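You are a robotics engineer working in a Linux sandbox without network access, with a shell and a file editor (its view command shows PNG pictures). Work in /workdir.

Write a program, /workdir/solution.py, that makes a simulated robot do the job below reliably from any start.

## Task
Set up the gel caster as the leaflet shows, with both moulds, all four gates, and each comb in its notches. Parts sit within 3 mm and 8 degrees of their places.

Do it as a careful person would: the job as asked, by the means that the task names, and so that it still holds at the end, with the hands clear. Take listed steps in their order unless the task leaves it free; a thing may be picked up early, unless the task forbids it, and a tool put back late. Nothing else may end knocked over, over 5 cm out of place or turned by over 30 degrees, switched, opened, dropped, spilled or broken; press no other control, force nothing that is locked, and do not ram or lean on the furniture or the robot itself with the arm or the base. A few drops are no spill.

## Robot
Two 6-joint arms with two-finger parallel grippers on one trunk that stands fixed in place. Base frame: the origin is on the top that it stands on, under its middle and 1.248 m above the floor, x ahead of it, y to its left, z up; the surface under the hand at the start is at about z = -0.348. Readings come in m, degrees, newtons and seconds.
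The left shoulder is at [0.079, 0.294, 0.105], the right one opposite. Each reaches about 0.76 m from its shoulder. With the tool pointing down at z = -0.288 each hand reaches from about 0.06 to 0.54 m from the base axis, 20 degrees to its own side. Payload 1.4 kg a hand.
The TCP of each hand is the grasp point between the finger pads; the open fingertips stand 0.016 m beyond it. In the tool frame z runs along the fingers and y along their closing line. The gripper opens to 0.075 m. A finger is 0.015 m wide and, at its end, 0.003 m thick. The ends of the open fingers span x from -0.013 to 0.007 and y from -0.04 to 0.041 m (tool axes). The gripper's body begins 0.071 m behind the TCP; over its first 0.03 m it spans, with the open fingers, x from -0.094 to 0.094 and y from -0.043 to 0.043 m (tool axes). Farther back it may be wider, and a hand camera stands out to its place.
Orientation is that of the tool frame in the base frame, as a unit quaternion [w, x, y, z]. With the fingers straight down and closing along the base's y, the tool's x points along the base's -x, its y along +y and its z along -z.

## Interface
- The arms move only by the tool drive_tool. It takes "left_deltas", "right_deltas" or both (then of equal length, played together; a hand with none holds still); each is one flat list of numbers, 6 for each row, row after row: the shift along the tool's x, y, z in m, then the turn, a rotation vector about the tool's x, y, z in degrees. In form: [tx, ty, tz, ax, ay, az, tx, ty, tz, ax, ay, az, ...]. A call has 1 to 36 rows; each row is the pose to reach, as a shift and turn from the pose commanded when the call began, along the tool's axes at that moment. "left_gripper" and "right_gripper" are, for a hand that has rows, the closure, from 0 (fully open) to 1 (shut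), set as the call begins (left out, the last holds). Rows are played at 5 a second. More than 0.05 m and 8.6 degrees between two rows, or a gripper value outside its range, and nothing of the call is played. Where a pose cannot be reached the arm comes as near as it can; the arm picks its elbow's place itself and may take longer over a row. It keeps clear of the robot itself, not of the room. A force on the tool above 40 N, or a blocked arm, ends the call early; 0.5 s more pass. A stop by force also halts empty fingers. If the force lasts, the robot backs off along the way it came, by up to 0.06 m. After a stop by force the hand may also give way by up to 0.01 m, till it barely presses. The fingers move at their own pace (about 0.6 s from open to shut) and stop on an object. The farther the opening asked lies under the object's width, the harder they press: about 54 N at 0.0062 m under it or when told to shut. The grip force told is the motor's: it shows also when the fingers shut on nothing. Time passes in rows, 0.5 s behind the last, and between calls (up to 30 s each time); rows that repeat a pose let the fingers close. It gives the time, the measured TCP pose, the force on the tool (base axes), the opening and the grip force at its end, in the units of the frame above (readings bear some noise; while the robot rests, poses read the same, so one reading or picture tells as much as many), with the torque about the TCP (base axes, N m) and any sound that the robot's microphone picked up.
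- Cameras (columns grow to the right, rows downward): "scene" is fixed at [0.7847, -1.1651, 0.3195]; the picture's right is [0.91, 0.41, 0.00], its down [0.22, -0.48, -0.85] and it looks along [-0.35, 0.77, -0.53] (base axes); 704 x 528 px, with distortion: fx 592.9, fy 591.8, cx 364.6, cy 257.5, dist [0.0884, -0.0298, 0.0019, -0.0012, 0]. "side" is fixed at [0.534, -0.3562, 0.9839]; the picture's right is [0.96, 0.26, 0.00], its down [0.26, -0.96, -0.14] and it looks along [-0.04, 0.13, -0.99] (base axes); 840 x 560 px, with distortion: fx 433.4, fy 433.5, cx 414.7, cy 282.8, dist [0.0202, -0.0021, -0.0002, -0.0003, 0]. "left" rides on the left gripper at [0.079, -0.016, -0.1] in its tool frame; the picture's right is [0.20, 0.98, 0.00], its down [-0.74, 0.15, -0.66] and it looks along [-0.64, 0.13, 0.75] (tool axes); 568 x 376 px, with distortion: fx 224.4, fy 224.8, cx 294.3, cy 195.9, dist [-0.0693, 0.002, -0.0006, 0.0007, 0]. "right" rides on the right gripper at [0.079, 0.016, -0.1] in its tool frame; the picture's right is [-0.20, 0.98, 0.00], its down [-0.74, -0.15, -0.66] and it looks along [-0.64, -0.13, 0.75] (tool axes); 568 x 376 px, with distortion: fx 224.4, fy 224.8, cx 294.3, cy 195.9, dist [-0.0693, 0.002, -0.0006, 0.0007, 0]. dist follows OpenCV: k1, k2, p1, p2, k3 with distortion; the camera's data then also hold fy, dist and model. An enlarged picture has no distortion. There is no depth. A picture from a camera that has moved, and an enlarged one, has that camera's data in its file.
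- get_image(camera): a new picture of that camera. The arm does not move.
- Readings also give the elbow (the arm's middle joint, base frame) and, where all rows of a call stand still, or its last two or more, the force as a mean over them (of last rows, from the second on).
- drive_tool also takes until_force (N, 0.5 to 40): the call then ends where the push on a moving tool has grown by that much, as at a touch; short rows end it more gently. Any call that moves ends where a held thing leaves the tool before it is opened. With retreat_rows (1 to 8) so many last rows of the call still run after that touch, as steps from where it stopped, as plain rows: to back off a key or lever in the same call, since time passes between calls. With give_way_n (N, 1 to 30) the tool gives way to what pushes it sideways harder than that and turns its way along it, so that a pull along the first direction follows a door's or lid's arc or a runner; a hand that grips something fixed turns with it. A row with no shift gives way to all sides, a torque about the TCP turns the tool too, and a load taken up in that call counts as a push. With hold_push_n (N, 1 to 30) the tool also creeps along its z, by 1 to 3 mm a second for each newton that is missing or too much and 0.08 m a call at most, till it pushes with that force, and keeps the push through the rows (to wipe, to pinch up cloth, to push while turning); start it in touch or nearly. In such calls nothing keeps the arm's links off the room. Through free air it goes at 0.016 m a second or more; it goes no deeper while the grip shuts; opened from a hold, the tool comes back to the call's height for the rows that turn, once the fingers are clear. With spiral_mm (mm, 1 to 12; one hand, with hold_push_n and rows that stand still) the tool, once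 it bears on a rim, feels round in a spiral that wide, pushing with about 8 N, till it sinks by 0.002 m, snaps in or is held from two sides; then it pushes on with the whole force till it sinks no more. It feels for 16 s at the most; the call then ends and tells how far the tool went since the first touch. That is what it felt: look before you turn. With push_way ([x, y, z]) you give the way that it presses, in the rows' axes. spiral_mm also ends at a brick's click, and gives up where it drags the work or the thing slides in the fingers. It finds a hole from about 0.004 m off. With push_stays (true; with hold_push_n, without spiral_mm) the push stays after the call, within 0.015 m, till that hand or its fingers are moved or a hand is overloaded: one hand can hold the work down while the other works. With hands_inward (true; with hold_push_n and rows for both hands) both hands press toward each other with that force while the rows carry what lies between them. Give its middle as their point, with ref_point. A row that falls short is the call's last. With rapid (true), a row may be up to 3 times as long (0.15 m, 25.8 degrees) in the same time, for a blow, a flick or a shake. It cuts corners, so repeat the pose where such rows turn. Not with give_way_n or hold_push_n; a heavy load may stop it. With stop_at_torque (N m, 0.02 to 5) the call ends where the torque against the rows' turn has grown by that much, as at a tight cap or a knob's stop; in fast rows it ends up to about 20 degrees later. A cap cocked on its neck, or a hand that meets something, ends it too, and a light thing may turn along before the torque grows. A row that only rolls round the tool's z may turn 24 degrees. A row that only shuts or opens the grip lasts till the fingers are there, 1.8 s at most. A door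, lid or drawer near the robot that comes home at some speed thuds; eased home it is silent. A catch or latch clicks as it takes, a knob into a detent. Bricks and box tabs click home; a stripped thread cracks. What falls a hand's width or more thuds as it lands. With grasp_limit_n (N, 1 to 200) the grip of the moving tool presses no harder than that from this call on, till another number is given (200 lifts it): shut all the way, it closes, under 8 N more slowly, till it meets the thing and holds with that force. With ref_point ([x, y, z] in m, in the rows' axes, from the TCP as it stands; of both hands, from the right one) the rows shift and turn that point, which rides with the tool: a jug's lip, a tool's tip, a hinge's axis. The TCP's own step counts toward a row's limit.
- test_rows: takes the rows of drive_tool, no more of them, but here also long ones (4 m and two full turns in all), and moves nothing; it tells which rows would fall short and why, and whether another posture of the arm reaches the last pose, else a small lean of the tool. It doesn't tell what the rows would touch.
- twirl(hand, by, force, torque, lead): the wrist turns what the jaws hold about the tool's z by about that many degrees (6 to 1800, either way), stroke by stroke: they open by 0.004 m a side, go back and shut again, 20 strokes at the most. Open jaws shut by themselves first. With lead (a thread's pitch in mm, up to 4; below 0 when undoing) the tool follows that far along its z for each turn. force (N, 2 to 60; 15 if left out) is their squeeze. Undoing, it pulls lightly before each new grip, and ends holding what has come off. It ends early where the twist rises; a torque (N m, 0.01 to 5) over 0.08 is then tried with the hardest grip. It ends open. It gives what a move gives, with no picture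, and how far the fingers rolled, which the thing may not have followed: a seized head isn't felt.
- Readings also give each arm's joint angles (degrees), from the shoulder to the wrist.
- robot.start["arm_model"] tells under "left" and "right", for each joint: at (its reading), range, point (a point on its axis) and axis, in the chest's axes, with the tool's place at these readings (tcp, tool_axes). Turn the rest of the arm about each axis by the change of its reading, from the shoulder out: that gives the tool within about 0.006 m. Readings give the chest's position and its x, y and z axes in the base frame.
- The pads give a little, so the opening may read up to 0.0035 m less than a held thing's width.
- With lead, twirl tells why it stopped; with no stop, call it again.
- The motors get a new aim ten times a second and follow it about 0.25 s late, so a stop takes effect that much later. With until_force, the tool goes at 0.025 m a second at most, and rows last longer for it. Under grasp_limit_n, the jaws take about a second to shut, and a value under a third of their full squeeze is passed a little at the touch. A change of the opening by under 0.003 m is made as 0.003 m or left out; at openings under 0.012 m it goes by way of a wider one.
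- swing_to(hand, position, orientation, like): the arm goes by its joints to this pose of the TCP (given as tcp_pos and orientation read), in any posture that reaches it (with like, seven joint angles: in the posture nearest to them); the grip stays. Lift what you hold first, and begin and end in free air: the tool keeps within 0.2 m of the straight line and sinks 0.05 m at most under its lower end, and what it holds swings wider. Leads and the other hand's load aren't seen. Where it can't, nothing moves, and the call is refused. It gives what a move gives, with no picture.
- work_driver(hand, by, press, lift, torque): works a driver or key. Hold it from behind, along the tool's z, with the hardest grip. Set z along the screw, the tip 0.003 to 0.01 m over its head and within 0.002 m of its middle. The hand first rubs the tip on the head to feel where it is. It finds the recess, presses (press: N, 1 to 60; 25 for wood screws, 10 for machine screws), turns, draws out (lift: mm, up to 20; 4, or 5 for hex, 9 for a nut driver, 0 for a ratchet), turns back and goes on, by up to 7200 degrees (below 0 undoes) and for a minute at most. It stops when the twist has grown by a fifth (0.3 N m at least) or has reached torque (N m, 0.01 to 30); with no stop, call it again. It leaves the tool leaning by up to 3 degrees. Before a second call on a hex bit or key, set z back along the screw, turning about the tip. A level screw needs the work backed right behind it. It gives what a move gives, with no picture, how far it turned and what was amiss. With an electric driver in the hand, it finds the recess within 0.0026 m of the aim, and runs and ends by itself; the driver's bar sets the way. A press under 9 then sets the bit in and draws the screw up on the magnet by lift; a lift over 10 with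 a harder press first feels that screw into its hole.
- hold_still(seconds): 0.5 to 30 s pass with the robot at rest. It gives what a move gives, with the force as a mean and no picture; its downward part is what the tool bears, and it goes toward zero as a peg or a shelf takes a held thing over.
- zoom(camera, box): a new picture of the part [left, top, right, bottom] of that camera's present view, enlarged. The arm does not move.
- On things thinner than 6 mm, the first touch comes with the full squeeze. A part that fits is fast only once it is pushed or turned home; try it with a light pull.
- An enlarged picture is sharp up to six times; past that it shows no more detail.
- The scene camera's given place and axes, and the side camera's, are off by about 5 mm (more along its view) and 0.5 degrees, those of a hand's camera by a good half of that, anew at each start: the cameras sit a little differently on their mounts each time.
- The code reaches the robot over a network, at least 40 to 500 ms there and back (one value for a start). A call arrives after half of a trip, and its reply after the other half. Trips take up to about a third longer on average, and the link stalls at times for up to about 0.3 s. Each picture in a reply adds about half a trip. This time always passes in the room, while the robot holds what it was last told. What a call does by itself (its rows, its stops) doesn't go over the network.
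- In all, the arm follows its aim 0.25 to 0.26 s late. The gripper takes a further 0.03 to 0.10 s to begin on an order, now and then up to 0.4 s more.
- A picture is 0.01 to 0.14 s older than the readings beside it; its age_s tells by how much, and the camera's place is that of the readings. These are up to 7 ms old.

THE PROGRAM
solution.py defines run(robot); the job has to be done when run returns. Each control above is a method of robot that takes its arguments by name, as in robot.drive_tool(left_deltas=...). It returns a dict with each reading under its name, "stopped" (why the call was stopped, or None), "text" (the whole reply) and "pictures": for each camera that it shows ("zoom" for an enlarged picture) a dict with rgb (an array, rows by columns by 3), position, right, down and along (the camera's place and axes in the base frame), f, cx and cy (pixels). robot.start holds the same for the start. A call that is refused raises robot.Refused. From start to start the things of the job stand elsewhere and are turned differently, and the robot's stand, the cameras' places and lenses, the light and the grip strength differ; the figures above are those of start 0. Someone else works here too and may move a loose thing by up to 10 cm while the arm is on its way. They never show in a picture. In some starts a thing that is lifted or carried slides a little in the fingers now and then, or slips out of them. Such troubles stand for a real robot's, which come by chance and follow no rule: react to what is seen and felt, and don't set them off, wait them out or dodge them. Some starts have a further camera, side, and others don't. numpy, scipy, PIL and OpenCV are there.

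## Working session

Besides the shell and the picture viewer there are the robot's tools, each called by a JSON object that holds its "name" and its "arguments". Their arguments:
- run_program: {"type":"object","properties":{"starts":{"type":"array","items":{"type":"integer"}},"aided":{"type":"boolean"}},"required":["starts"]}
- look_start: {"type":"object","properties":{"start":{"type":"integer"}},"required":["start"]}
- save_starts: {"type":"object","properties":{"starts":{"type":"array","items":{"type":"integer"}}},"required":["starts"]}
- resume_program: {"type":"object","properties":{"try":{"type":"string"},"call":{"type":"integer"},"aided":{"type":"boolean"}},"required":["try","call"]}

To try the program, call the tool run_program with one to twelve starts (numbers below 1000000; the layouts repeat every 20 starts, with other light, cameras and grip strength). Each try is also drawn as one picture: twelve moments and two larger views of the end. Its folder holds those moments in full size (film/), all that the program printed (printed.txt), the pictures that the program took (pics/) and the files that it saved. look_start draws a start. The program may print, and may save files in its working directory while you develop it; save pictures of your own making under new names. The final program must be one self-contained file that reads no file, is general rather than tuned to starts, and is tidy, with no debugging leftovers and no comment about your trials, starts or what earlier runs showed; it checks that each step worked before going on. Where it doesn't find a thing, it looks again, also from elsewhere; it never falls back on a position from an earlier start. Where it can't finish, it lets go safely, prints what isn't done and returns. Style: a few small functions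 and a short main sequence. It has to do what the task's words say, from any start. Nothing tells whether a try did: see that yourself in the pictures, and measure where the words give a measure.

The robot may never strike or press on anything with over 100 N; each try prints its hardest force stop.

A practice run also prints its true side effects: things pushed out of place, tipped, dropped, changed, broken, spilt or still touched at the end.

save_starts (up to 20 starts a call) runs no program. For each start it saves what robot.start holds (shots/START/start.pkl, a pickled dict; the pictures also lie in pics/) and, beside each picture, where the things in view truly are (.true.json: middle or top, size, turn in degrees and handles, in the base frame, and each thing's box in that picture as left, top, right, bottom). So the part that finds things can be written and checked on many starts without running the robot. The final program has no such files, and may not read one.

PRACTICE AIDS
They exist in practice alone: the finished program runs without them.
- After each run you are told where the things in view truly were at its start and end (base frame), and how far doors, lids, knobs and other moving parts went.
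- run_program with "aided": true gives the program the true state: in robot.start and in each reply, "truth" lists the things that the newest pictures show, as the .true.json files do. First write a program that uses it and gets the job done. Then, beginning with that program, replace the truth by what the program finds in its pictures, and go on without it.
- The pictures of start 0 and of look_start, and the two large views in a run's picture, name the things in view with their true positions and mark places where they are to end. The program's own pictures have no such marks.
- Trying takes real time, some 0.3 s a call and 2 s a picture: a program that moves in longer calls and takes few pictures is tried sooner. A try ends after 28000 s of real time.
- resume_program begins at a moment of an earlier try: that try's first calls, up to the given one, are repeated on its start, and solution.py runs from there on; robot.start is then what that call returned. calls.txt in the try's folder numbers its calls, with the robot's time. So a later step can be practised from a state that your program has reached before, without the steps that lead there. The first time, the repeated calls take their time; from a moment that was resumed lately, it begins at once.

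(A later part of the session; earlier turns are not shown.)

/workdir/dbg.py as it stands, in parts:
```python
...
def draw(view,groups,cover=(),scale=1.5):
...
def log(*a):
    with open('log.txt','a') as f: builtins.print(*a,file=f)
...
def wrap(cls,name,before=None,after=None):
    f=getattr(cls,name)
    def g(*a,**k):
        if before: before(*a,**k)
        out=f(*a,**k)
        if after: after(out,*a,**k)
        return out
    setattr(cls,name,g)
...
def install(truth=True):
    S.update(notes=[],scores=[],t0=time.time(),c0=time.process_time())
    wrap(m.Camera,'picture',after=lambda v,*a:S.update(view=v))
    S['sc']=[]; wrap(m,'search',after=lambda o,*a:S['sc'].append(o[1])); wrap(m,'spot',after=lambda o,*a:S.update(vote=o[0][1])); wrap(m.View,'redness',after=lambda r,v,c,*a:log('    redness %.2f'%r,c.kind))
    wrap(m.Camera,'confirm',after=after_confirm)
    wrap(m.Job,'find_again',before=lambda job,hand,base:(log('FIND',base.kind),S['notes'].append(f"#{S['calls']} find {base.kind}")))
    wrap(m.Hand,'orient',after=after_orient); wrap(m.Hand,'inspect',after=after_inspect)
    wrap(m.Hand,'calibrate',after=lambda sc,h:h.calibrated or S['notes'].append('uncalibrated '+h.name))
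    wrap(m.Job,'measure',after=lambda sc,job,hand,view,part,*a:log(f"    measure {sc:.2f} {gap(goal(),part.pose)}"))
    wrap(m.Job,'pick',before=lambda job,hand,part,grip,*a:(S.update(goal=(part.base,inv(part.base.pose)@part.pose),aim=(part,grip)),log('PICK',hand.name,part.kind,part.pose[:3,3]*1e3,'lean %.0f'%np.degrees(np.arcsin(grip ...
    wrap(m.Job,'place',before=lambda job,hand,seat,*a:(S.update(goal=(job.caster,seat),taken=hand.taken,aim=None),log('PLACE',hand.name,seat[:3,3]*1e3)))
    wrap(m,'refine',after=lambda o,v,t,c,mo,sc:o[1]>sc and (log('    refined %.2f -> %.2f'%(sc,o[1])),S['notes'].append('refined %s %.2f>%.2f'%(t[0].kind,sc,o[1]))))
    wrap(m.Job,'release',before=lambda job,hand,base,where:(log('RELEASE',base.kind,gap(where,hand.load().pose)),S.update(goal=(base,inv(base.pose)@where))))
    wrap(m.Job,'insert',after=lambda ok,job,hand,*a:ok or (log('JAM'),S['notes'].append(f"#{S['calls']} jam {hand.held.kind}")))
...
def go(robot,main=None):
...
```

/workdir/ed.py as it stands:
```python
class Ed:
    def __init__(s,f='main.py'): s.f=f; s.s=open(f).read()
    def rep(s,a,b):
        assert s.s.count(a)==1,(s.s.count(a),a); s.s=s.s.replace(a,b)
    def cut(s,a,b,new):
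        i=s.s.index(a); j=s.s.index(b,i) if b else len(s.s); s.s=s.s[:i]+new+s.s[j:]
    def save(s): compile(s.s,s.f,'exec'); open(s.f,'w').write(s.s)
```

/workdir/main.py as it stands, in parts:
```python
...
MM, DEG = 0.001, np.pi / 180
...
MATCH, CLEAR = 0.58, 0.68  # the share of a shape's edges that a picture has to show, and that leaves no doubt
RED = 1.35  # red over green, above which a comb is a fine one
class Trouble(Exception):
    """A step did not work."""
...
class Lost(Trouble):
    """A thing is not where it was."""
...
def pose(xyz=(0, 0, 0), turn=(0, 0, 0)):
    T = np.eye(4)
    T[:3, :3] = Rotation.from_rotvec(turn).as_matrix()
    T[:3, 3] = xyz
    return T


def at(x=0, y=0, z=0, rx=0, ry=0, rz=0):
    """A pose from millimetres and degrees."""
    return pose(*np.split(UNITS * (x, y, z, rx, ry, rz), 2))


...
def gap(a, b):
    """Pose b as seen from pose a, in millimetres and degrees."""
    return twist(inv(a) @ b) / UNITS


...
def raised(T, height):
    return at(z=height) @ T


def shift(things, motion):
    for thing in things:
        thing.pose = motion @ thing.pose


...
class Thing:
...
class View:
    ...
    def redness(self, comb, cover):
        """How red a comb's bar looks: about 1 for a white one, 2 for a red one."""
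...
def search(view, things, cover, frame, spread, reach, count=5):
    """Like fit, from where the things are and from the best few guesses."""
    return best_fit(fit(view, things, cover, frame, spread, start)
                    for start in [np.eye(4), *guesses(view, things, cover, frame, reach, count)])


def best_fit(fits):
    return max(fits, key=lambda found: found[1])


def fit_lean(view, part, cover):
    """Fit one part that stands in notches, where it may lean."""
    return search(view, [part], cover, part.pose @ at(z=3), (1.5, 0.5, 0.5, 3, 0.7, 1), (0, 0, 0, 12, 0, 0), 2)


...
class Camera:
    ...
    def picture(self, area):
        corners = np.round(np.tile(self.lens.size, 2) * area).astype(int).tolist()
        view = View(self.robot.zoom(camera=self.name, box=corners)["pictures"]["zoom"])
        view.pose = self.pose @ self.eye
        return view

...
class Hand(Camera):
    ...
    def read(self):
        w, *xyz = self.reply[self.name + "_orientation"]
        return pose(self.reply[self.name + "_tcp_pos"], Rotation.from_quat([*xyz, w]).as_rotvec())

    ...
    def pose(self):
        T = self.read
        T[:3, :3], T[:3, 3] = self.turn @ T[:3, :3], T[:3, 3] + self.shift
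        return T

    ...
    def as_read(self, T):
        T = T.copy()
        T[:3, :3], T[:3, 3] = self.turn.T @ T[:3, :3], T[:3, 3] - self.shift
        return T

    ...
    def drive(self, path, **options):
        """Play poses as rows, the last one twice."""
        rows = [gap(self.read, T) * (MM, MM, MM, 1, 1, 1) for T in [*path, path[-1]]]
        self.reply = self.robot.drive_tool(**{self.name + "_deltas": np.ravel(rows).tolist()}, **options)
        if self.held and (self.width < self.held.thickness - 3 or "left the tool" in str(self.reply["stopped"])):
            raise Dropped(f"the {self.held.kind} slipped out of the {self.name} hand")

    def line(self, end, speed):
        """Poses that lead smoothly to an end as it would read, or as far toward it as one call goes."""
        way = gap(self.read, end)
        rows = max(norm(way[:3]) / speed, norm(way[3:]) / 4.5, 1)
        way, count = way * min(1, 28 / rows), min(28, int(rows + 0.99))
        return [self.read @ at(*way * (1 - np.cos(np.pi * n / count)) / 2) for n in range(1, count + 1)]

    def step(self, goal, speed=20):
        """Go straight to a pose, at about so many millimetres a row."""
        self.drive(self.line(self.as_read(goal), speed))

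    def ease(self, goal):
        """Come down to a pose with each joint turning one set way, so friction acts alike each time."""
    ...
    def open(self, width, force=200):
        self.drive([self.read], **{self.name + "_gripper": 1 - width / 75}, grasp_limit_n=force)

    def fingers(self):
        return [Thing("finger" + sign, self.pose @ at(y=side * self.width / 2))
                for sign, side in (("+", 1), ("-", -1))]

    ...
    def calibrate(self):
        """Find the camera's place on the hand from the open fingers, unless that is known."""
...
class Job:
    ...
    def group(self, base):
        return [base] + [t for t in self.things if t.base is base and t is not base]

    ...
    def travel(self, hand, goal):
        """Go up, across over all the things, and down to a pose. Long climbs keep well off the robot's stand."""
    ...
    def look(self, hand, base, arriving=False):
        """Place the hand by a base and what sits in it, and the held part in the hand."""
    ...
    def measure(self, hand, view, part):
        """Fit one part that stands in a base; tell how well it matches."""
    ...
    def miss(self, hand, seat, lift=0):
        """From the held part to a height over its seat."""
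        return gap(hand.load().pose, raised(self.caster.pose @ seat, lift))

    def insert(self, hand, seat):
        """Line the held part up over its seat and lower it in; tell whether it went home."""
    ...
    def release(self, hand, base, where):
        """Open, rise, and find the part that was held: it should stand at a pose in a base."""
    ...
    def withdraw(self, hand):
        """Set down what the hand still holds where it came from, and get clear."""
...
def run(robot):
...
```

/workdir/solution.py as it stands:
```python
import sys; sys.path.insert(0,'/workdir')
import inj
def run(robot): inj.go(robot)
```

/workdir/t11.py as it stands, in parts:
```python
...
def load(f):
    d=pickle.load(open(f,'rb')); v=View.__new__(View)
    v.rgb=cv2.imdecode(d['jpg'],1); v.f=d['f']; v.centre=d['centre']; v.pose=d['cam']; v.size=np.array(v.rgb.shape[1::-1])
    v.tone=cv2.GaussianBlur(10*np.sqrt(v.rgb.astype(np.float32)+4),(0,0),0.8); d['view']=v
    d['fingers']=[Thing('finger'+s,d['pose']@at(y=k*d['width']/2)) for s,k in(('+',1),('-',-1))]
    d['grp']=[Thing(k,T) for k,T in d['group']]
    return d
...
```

View /workdir/v/a.png

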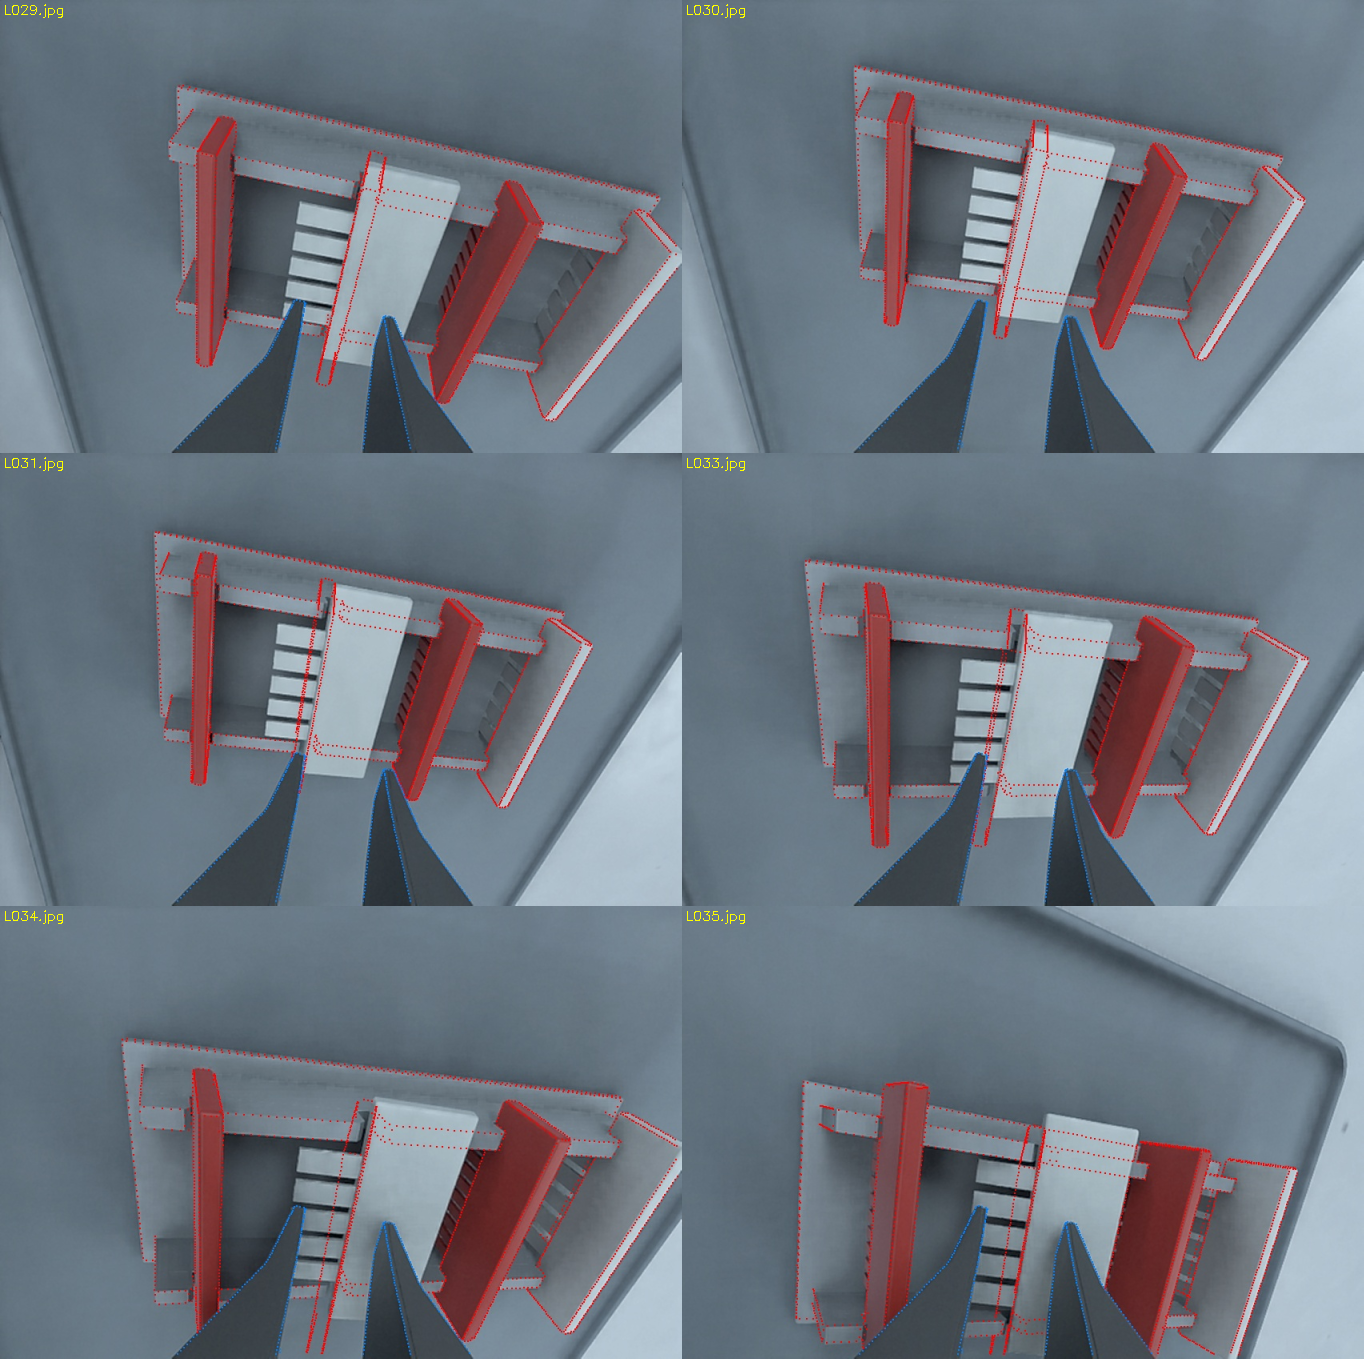

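```bash
cd /workdir && cat > t30.py <<'E'
import glob,re,numpy as np,collections
S=collections.defaultdict(list)
for f in sorted(glob.glob('runs/020_*/log.txt')+glob.glob('runs/019_*/log.txt')):
    kind=None;ph=None;L=None
    for l in open(f):
        if l.startswith('PICK'): kind=' '.join(l.split('[')[0].split()[2:]);ph='pick'
        if l.startswith('PLACE'): ph='rel'
        if l.startswith(' L'): L=l.split()[0]
        m=re.match(r'\s+measure ([\d.]+) \[(.*)\]',l)
        if m: S[kind,ph].append((float(m[1]),f.split('/')[1],L,m[2]))
for k,v in sorted(S.items()):
    a=np.array([x[0] for x in v]); print(k,len(a),np.percentile(a,[0,1,5,25,50]).round(2)); 
    for x in sorted(v)[:4]: print('     ',x)
    g=np.array([[float(t) for t in x[3].split()] for x in v]); print('   absmax',abs(g).max(0),'p95',np.percentile(abs(g),95,axis=0).round(1))
E
python3 t30.py
```

```text
('coarse comb', 'pick') 46 [0.73 0.73 0.74 0.76 0.77]
      (0.73, '019_start131', 'L110', '0.0 -0.2 -0.6 -0.6 -0.4 0.2')
      (0.73, '020_start141', 'L89', '0.1 0.2 -0.3 0.4 0.4 0.0')
      (0.74, '019_start118', 'L91', '-0.0 -0.0 -0.4 -0.2 -0.1 0.1')
      (0.74, '019_start131', 'L109', '-0.1 -0.1 -0.3 -0.5 -0.3 0.4')
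   absmax [0.5 0.3 0.9 0.7 0.5 0.4] p95 [0.3 0.2 0.6 0.6 0.4 0.3]
('coarse comb', 'rel') 39 [0.79 0.8  0.81 0.81 0.82]
      (0.79, '020_start124', 'L102', '-0.4 0.3 -0.3 0.5 -0.1 -0.1')
      (0.81, '019_start129', 'L81', '-0.2 0.2 -0.0 0.5 -0.2 -0.2')
      (0.81, '019_start131', 'L106', '-0.1 -0.3 0.0 -0.3 -0.1 -0.0')
      (0.81, '019_start23', 'L81', '-0.0 0.2 0.0 0.2 -0.0 0.3')
   absmax [1.4 0.4 0.3 0.7 0.3 0.5] p95 [1.  0.4 0.2 0.6 0.2 0.4]
('fine comb', 'pick') 45 [0.78 0.78 0.79 0.8  0.8 ]
      (0.78, '019_start129', 'L84', '-0.1 0.2 -0.0 0.7 0.2 -0.2')
      (0.79, '019_start123', 'L102', '0.0 -0.0 -0.0 -0.0 -0.2 0.1')
      (0.79, '019_start129', 'L107', '-0.1 0.1 -0.0 0.6 -0.2 -0.3')
      (0.79, '019_start131', 'L122', '-0.0 0.1 -0.1 0.1 0.5 0.1')
   absmax [1.4 0.3 0.4 0.7 0.7 0.3] p95 [0.4 0.2 0.2 0.6 0.7 0.2]
('fine comb', 'rel') 41 [0.77 0.77 0.77 0.78 0.8 ]
      (0.77, '019_start118', 'L125', '-0.7 0.1 -0.1 0.6 0.0 0.1')
      (0.77, '019_start23', 'L104', '0.4 -0.5 -0.2 -0.5 -0.3 0.4')
      (0.77, '020_start140', 'L82', '-0.5 0.1 -0.3 0.3 0.3 0.2')
      (0.77, '020_start141', 'L113', '0.6 -0.3 -0.2 -0.5 -0.4 0.1')
   absmax [1.4 0.5 0.5 0.8 0.6 0.5] p95 [1.1 0.5 0.4 0.8 0.5 0.4]
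('gate', 'pick') 107 [0.66 0.69 0.7  0.72 0.73]
      (0.66, '020_start146', 'L38', '-0.2 0.1 -0.0 -0.0 0.1 0.2')
      (0.69, '020_start111', 'L71', '-0.7 0.2 -0.0 0.1 -0.1 0.1')
      (0.69, '020_start146', 'L49', '-0.4 0.1 -0.3 0.1 0.1 0.0')
      (0.69, '020_start147', 'L49', '-0.3 0.1 -0.5 -0.1 -0.0 0.2')
   absmax [ 0.9  0.8  0.8 11.   0.7  0.4] p95 [0.8 0.3 0.5 0.4 0.3 0.3]
('gate', 'rel') 91 [0.67 0.68 0.69 0.72 0.74]
      (0.67, '020_start111', 'L44', '0.2 0.1 0.0 0.5 0.3 0.2')
      (0.68, '020_start147', 'L68', '-0.4 0.3 0.3 0.4 1.0 0.0')
      (0.69, '019_start117', 'L77', '-0.5 0.2 0.2 0.3 0.7 -0.2')
      (0.69, '020_start111', 'L92', '0.5 0.2 0.2 0.7 0.2 -0.1')
   absmax [1.4 1.3 0.4 2.7 1.  0.4] p95 [1.1 1.2 0.3 2.4 0.6 0.3]
('mould', 'rel') 47 [0.64 0.7  0.76 0.77 0.78]
      (0.64, '019_start124', 'L39', '0.2 -2.6 1.1 -1.6 -0.3 0.3')
      (0.76, '019_start118', 'L12', '0.3 -0.0 0.1 0.1 -0.4 -0.0')
      (0.76, '019_start118', 'L25', '-0.1 0.6 0.6 -0.0 0.0 -0.0')
      (0.76, '019_start131', 'L26', '0.3 -0.4 0.5 -0.1 -0.3 0.0')
   absmax [0.3 2.6 1.1 1.6 0.4 0.3] p95 [0.3 0.5 0.6 0.2 0.4 0.2]
```

```bash
cd /workdir && cat runs/*/log.txt | grep -o "stopped.*" | sed 's/[0-9]\+/N/g' | cut -c1-110 | sort | uniq -c | sort -rn | head; cat > t31.py <<'E'
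import glob,re,numpy as np,collections
from t11 import *
R=[]
for f in sorted(glob.glob('runs/020_*/log.txt')+glob.glob('runs/019_*/log.txt')):
    kind=None;last=None;n=0
    for l in open(f):
        if l.startswith('PICK'): kind=' '.join(l.split('[')[0].split()[2:]);n=0
        m=re.match(r' (L\d+).* hand \[(.*)\]',l)
        if m: last=(m[1],np.array([float(t) for t in m[2].split()]));n+=1
        if l.startswith('PLACE') and last is not None:
            tol=np.array((3,3 if kind=='mould' else 1.5,2.5,1.5,2,1.5)); R.append(((abs(last[1])/tol).max(),f.split('/')[1],kind,n,last)); last=None
for r in sorted(R,key=lambda r:-r[0])[:10]: print(r)
print(len(R))
for n in (42,43,47,48):
    d=load(f'runs/021_start207/L{n:03d}.pkl'); print(n,[(t.kind,gap(d['grp'][0].pose,t.pose)) for t in d['grp'][1:]] if n!=42 and n!=48 else '')
E
python3 t31.py
```

```text
      5 stopped in row N (left hand): the force on the tool passed its limit at N N (the readings are from after the s
      2 stopped in row N (left hand): the held thing left the tool; the commanded pose is now the measured one stopped
      1 stopped in row N (right hand): the held thing left the tool; the commanded pose is now the', '#N heard: thud']
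      1 stopped in row N (right hand): the held thing left the tool; the commanded pose is now the measured one heard:
      1 stopped in row N (right hand): the force on the tool passed its limit at N N (the readings are from after the 
      1 stopped in row N (right hand): the force on the tool passed its limit at N N (the reading', '#N stops so far: 
      1 stopped in row N (left hand): the force on the tool passed its limit at N N (the readings', 'refined comb rack
(np.float64(1.0), '020_start141', 'fine comb', 3, ('L116', array([0.2, 1.5, -0.8, -0.1, 0.5, 0.2])))
(np.float64(0.9333333333333332), '019_start129', 'coarse comb', 4, ('L96', array([0.1, -1.4, 0.4, 0.3, 0.2, 0.0])))
(np.float64(0.9333333333333332), '020_start114', 'gate', 3, ('L26', array([-0.1, 1.4, 0.4, -0.1, 0.0, 0.1])))
(np.float64(0.9333333333333332), '020_start142', 'fine comb', 4, ('L94', array([1.1, 1.4, 0.3, -0.1, 0.2, -0.3])))
(np.float64(0.9333333333333332), '020_start147', 'gate', 4, ('L61', array([-0.3, -1.4, 0.2, -0.1, 0.1, 0.1])))
(np.float64(0.9333333333333332), '020_start147', 'fine comb', 4, ('L97', array([0.1, 1.4, 0.9, -0.2, 0.1, -0.3])))
(np.float64(0.8666666666666667), '020_start145', 'coarse comb', 4, ('L72', array([-0.3, -1.3, -0.4, 0.4, -0.2, -0.2])))
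(np.float64(0.8666666666666667), '020_start147', 'mould', 4, ('L4', array([-2.6, 0.6, 0.4, 0.1, -0.5, 0.1])))
(np.float64(0.7999999999999999), '019_start114', 'gate', 4, ('L68', array([0.3, 1.2, 0.1, -0.0, 0.0, -0.0])))
(np.float64(0.7999999999999999), '019_start114', 'coarse comb', 6, ('L92', array([-0.8, -1.2, 0.4, -0.0, -0.2, -0.0])))
220
42 
43 [('gate', array([1.6, -21.5, 8.8, 6.0, -1.1, -0.2])), ('gate', array([1.6, 21.6, 9.6, 7.6, -1.4, 0.4])), ('gate', array([-1.4, 65.4, 12.1, -7.5, 0.1, 0.5]))]
47 [('gate', array([2.2, -21.9, 8.4, 8.0, -0.6, 0.4])), ('gate', array([2.3, 21.5, 9.3, 9.1, -1.0, 1.0])), ('gate', array([0.8, 64.4, 11.0, -9.5, -0.4, 0.9]))]
48 
```

```bash
cd /workdir && cp main.py main_v6.py && cat > e40.py <<'E'
from ed import Ed
e=Ed()
e.rep('''    """A picture without distortion, and the pose of its camera."""''','''    """An enlarged picture, and the pose of its camera."""''')
e.cut('''        if "dist" in picture:''','''        self.size = np.array(self.rgb''','')
e.rep('SEATED = (2.6, 2, 2, 6, 4, 4)','SEATED = (1.9, 2, 2, 6, 4, 4)')
e.rep('''class Job:
''','''def half_upright(T):
    """A plate's pose with half its lean taken out: fingers that shut there free it from its notches."""
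    return T @ at(z=3) @ at(rx=-np.arcsin(T[2, 1]) / DEG / 2) @ at(z=-3)


class Job:
''')
e.cut('    def measure(self, hand, view, part):','    def miss(self, hand, seat','''    def measure(self, hand, view, part):
        """Fit one part that stands in a base; tell whether it is there."""
        cover = [t for t in self.group(part.base) if t is not part] + hand.fingers()
        motion, score = fit_lean(view, part, cover)
        if score < (MATCH + CLEAR) / 2:
            motion, score = search(view, [part], cover, part.pose @ at(z=10), (4, 4, 8, 4, 8, 4), (8, 8, 14, 0, 20, 0))
        found = score > (CLEAR if "comb" in part.kind else MATCH) and gap(part.pose, motion @ part.pose)[2] > -4
        if found:
            shift([part], motion)
        return found

    def hover(self, hand, part, grip):
        """Bring the open hand right over a part, and make sure of a comb's kind."""
        hand.open(part.opening)
        self.travel(hand, raised(part.pose @ grip, 55))
        hand.calibrate()
        view = self.look(hand, part.base, arriving=True)
        if "comb" in part.kind and (view.redness(part, hand.cover()) > RED) != (part.kind == "fine comb"):
            raise Lost(part.base)
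        for _ in range(4):
            hand.ease(raised(half_upright(part.pose) @ grip, 26))
            self.look(hand, part.base)
            if (abs(gap(raised(half_upright(part.pose) @ grip, 26), hand.pose)) < (4, 2.5, 4, 2, 2, 2)).all():
                break

    def straddle(self, hand, part, grip):
        """Lower the open fingers round a part."""
        tolerance = (3, 3 if part.kind == "mould" else 1.5, 2.5, 1.5, 2, 1.5)
        for attempt in range(5):
            goal = half_upright(part.pose) @ grip
            hand.ease(goal) if attempt else hand.step(goal, 6)
            if hand.reply["stopped"]:
                break
            view = self.look(hand, part.base)
            if part.base is not part:
                self.measure(hand, view, part)
            if (abs(gap(half_upright(part.pose) @ grip, hand.pose)) / tolerance).max() < max(1, attempt / 2):
                return
        raise Lost(part.base)

    def clings(self, hand, base, before):
        """Whether a base has come up with the part that the hand lifted from a pose."""
        view, things, cover = hand.picture(hand.AHEAD), self.group(base), hand.cover()
        stayed = search(view, things, cover, pose(base.pose[:3, 3]), [4] * 3 + [1] * 3, (8, 8, 0, 0, 0, 0), 2)
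        lifted = [Thing(t.kind, hand.pose @ inv(before) @ t.pose) for t in things]
        came = search(view, lifted, cover, hand.load().pose, (2, 2, 4, 4, 2, 1), (0, 0, 6, 12, 0, 0), 3)
        return came[1] > stayed[1] + 0.05

    def pick(self, hand, part, grip):
        self.hover(hand, part, grip)
        self.straddle(hand, part, grip)
        base = part.base
        hand.open(0, 20 if part.kind == "mould" else 35)
        if abs(hand.width - part.thickness) > 3:
            hand.open(part.opening)
            raise Lost(base)
        before = hand.pose
        x, _, z, _, ry, _ = gap(part.pose @ grip, before)
        hand.grip = hand.taken = inv(grip @ at(x, 0, z, 0, ry, 0))
        hand.held, hand.origin, part.base = part, (base, part.pose), None
        self.seated = {n: other for n, other in self.seated.items() if other is not part}
        hand.step(raised(before, 30), 8)
        if base is not part and self.clings(hand, base, before):
            hand.lower(before)
            self.release(hand, *hand.origin)
            raise Lost(base)

''')
e.rep('''    def move(self, goal, speed=20):''','''    def lower(self, goal):
        """Come down to a pose, or till something is touched."""
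        self.drive(self.line(self.as_read(goal), 4), until_force=12)

    def move(self, goal, speed=20):''')
e.rep('''> MATCH and self.measure(hand, view, part) > MATCH:
                return
        part.base = part
''','''> MATCH and self.measure(hand, view, part):
                return
        if part.kind != "mould":
            raise Trouble(f"a {part.kind} has fallen over")
        part.base = part
''')
e.cut('    def withdraw(self, hand):','def run(robot):','''    def put_back(self, hand):
        """Set down what the hand still holds where it came from."""
        base, where = hand.origin
        part, where = hand.held, inv(base.pose) @ where
        ...

''')
E
grep -n "base.pose\|hand.origin" main.py | head -30
```

```text
802:        hand.origin = part.base, part.pose
865:            ends = [hand.origin]
873:        x, y, _ = base.pose[:3, 3] / MM
895:            self.travel(hand, raised(hand.origin[1] @ inv(hand.grip), 40))
896:            hand.ease(hand.origin[1] @ inv(hand.grip))
```

```bash
cd /workdir && python3 - <<'E'
s=open('e40.py').read()
i=s.index("        motion, score = fit_lean(view, part, cover)"); j=s.index("        if found:")
s=s[:i]+'''        near = fit_lean(view, part, cover)
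        far = near if near[1] > CLEAR else search(
            view, [part], cover, part.pose @ at(z=10), (4, 4, 8, 4, 8, 4), (8, 8, 14, 0, 20, 0))
        motion, score = best_fit([near, (far[0], far[1] - 0.04)])
        found = score > (0.65 if "comb" in part.kind else MATCH)
'''+s[j:]
i=s.index("e.cut('    def withdraw")
s=s[:i]+'''e.cut('    def withdraw(self, hand):','def run(robot):',\'\'\'    def put_back(self, hand):
        """Set down what the hand still holds where it came from."""
        if not hand.held:
            return
        (base, where), part = hand.origin, hand.held
        self.travel(hand, raised(where @ inv(hand.grip), 40))
        if base is not part:
            slot = inv(base.pose) @ where
            for lift in (30, 20):
                with suppress(Lost):
                    self.look(hand, base, arriving=lift > 20)
                where = base.pose @ slot
                hand.ease(raised(where @ inv(hand.grip), lift))
        hand.lower(where @ inv(hand.grip))
        hand.held = None
        hand.open(part.opening)


\'\'\')
e.rep(\'\'\'    for hand in job.hands:
        with suppress(Trouble, robot.Refused):
            job.withdraw(hand)
\'\'\',\'\'\'    for step, hand in itertools.product((job.put_back, job.park), job.hands):
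        with suppress(Trouble, robot.Refused):
            step(hand)
\'\'\')
e.rep(\'\'\'        goal = at(320, self.caster.pose[1, 3]\'\'\',\'\'\'        if self.caster is None:
            return
        goal = at(320, self.caster.pose[1, 3]\'\'\')
e.save()
'''
open('e40.py','w').write(s)
E
python3 e40.py && python3 - <<'E'
import sys; sys.path.insert(0,'/workdir')
from t11 import *
# cling test on stored pictures: rack that came along
a=load('/workdir/runs/021_start207/L047.pkl')
for n in (48,49):
    d=load(f'/workdir/runs/021_start207/L{n:03d}.pkl')
    things=a['grp'][:3]; held=Thing('gate',d['pose']@d['grip']); cover=d['fingers']+[held]
    lifted=[Thing(t.kind,d['pose']@inv(a['pose'])@t.pose) for t in things]
    mo,sc=search(d['view'],lifted,cover,held.pose,(2,2,4,4,2,1),(0,0,6,12,0,0),3); print(sc,gap(held.pose,mo@held.pose))
    low=[Thing(t.kind,at(z=-30)@t.pose) for t in lifted]
    print(search(d['view'],low,cover,pose(low[0].pose[:3,3]),[4]*3+[1]*3,(8,8,0,0,0,0),2)[1])
    mo,sc=search(d['view'],lifted[:1],cover,held.pose,(2,2,4,4,2,1),(0,0,6,12,0,0),3); print('rack only',sc)
E
```

```text
0.6480859130868168 [0.2 -1.1 -0.7 1.0 -0.0 -0.1]
0.24998158877590315
rack only 0.5147867959167207
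0.6542048474980461 [-1.5 0.2 -6.7 5.2 -0.4 -2.1]
0.208723820145547
rack only 0.5116550094447659
```

```bash
cd /workdir && python3 - <<'E'
from ed import Ed
e=Ed('dbg.py')
e.rep('''log(f"    measure {sc:.2f} {gap(goal(),part.pose)}"))''','''log(f"    measure {S['sc'][-1]:.2f} {gap(goal(),part.pose)} {sc}"))
    wrap(m.Job,'clings',after=lambda o,job,hand,base,before:(log('    clings',o,base.kind,len(job.group(base)),'stayed %.2f came %.2f'%tuple(S['sc'][-2:])),cv2.imwrite(f"L{S['n']:03d}_up.jpg",draw(S['view'],[job.group(base)],hand.cover(),1)),o and S['notes'].append(f"#{S['calls']} clings")))''')
e.save()
E
cp main.py solution.py; python3 -m pyflakes main.py 2>/dev/null
```

```text
(no output)
```

{"name": "run_program", "arguments": {"starts": [300]}}

```text
start 300: the program ran to its end; ended at 643 s after 365 calls; force stops 0; side effects: none; picture: runs/022_start300/film.png
truly, at the start (base frame, m): gel mould middle [0.353, -0.155, -0.329], turned 90.0 degrees; casting gate middle [0.409, -0.28, -0.316], turned 90.0 degrees; coarse comb middle [0.409, 0.36, -0.315], turned 90.0 degrees; casting gate middle [0.365, -0.28, -0.316], turned 90.0 degrees; fine comb middle [0.365, 0.36, -0.315], turned 90.0 degrees; gel mould middle [0.353, 0.235, -0.329], turned 90.0 degrees; casting gate middle [0.321, -0.28, -0.316], turned 90.0 degrees; fine comb middle [0.277, 0.36, -0.315], turned 90.0 degrees; casting gate middle [0.277, -0.28, -0.316], turned 90.0 degrees; coarse comb middle [0.321, 0.36, -0.315], turned 90.0 degrees; foil cap middle [0.035, -0.225, -0.182], turned -85.0 degrees
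truly, at the end (base frame, m): gel mould middle [0.353, -0.016, -0.315], turned 90.0 degrees; casting gate middle [0.407, -0.016, -0.31], turned 90.0 degrees; coarse comb middle [0.354, 0.096, -0.302], turned 90.0 degrees; casting gate middle [0.299, -0.016, -0.31], turned 90.0 degrees; fine comb middle [0.354, -0.016, -0.302], turned 90.0 degrees; gel mould middle [0.354, 0.096, -0.315], turned 90.0 degrees; casting gate middle [0.3, 0.096, -0.31], turned 90.0 degrees; fine comb middle [0.321, 0.097, -0.302], turned 90.0 degrees; casting gate middle [0.406, 0.096, -0.31], turned 90.0 degrees; coarse comb middle [0.321, -0.016, -0.302], turned 90.0 degrees; foil cap middle [0.035, -0.225, -0.182], turned -85.0 degrees; remote control power key middle [-0.001, -0.506, 0.021], slid to -0.0 (shut 0.0, open 0.001); remote control mode key middle [-0.002, -0.518, 0.021], slid to -0.0 (shut 0.0, open 0.001); remote control up key middle [-0.018, -0.503, 0.021], slid to -0.0 (shut 0.0, open 0.001); remote control middle [-0.02, -0.515, 0.01], turned -98.0 degrees; remote control down key middle [-0.036, -0.501, 0.021], slid to -0.0 (shut 0.0, open 0.001)
truly, parts that move: remote control power key slides from 0 (shut) to 1 (open) mm: -0 at the start, -0 to -0 on the way, -0 at the end; remote control mode key slides from 0 (shut) to 1 (open) mm: -0 at the start, -0 to -0 on the way, -0 at the end; remote control up key slides from 0 (shut) to 1 (open) mm: -0 at the start, -0 to -0 on the way, -0 at the end; remote control down key slides from 0 (shut) to 1 (open) mm: -0 at the start, -0 to -0 on the way, -0 at the end; film box flap turns from 0 (shut) to 120 (open) degrees: 16 at the start, 16 to 16 on the way, 16 at the end; rear unit fourth drawer slides from 0 (shut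) to 300 (open) mm: 0 at the start, 0 to 0 on the way, 0 at the end
The gel caster is set up.
```

View /workdir/runs/022_start300/film.png

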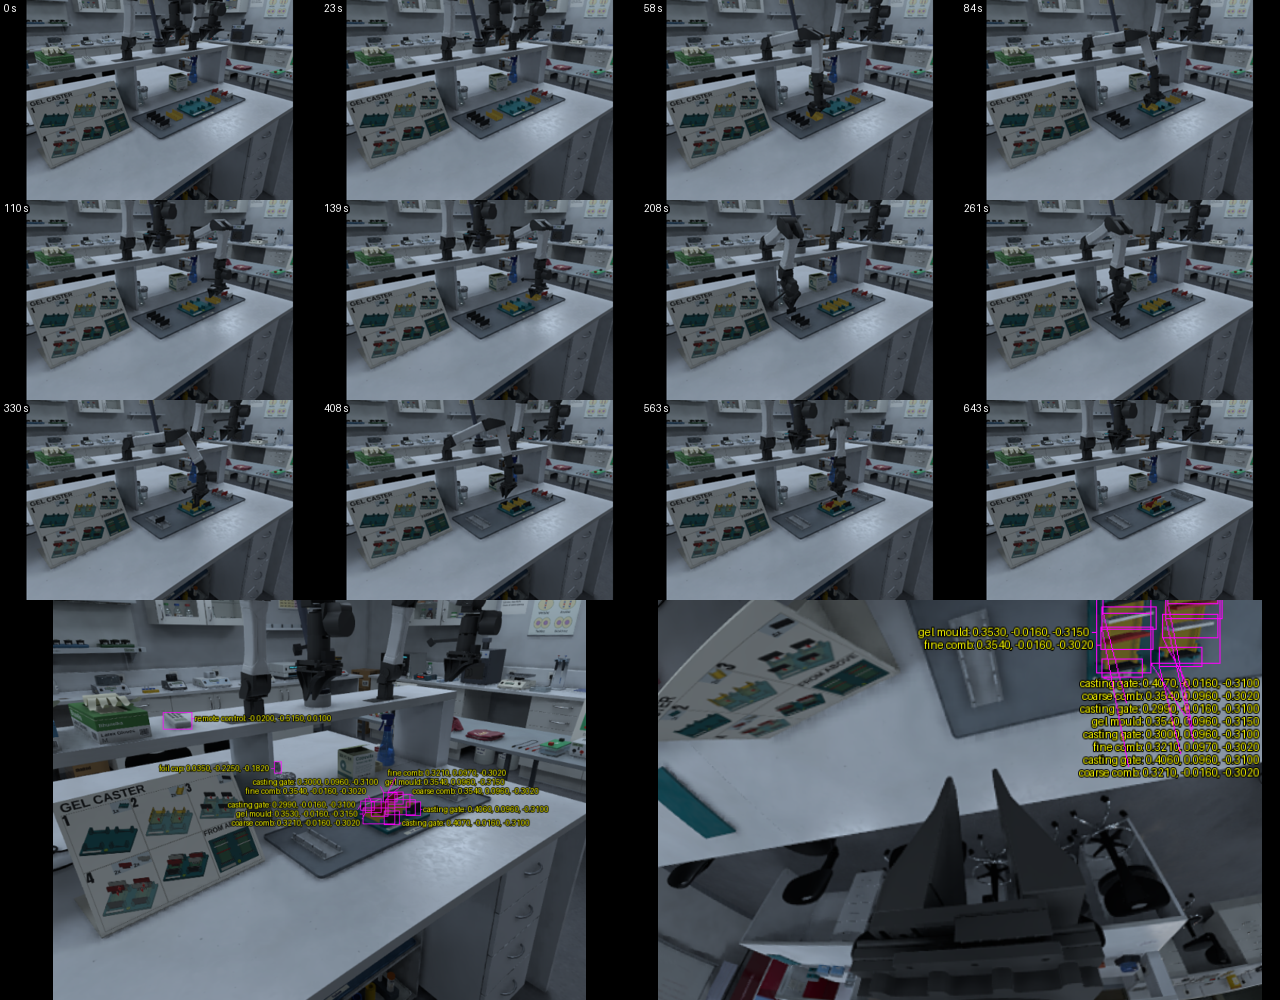

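```bash
cd /workdir && cmp main.py solution.py && echo same; ls runs | tail -3; ls runs/022_start300
```

```text
same
021_start213
021_start215
022_start300
calls.txt
film
film.png
pics
printed.txt
solution.py
```

```bash
cd /workdir && cat > solution.py <<'E'
import sys; sys.path.insert(0,'/workdir')
import dbg
def run(robot): dbg.go(robot)
E
```

```text
(no output)
```

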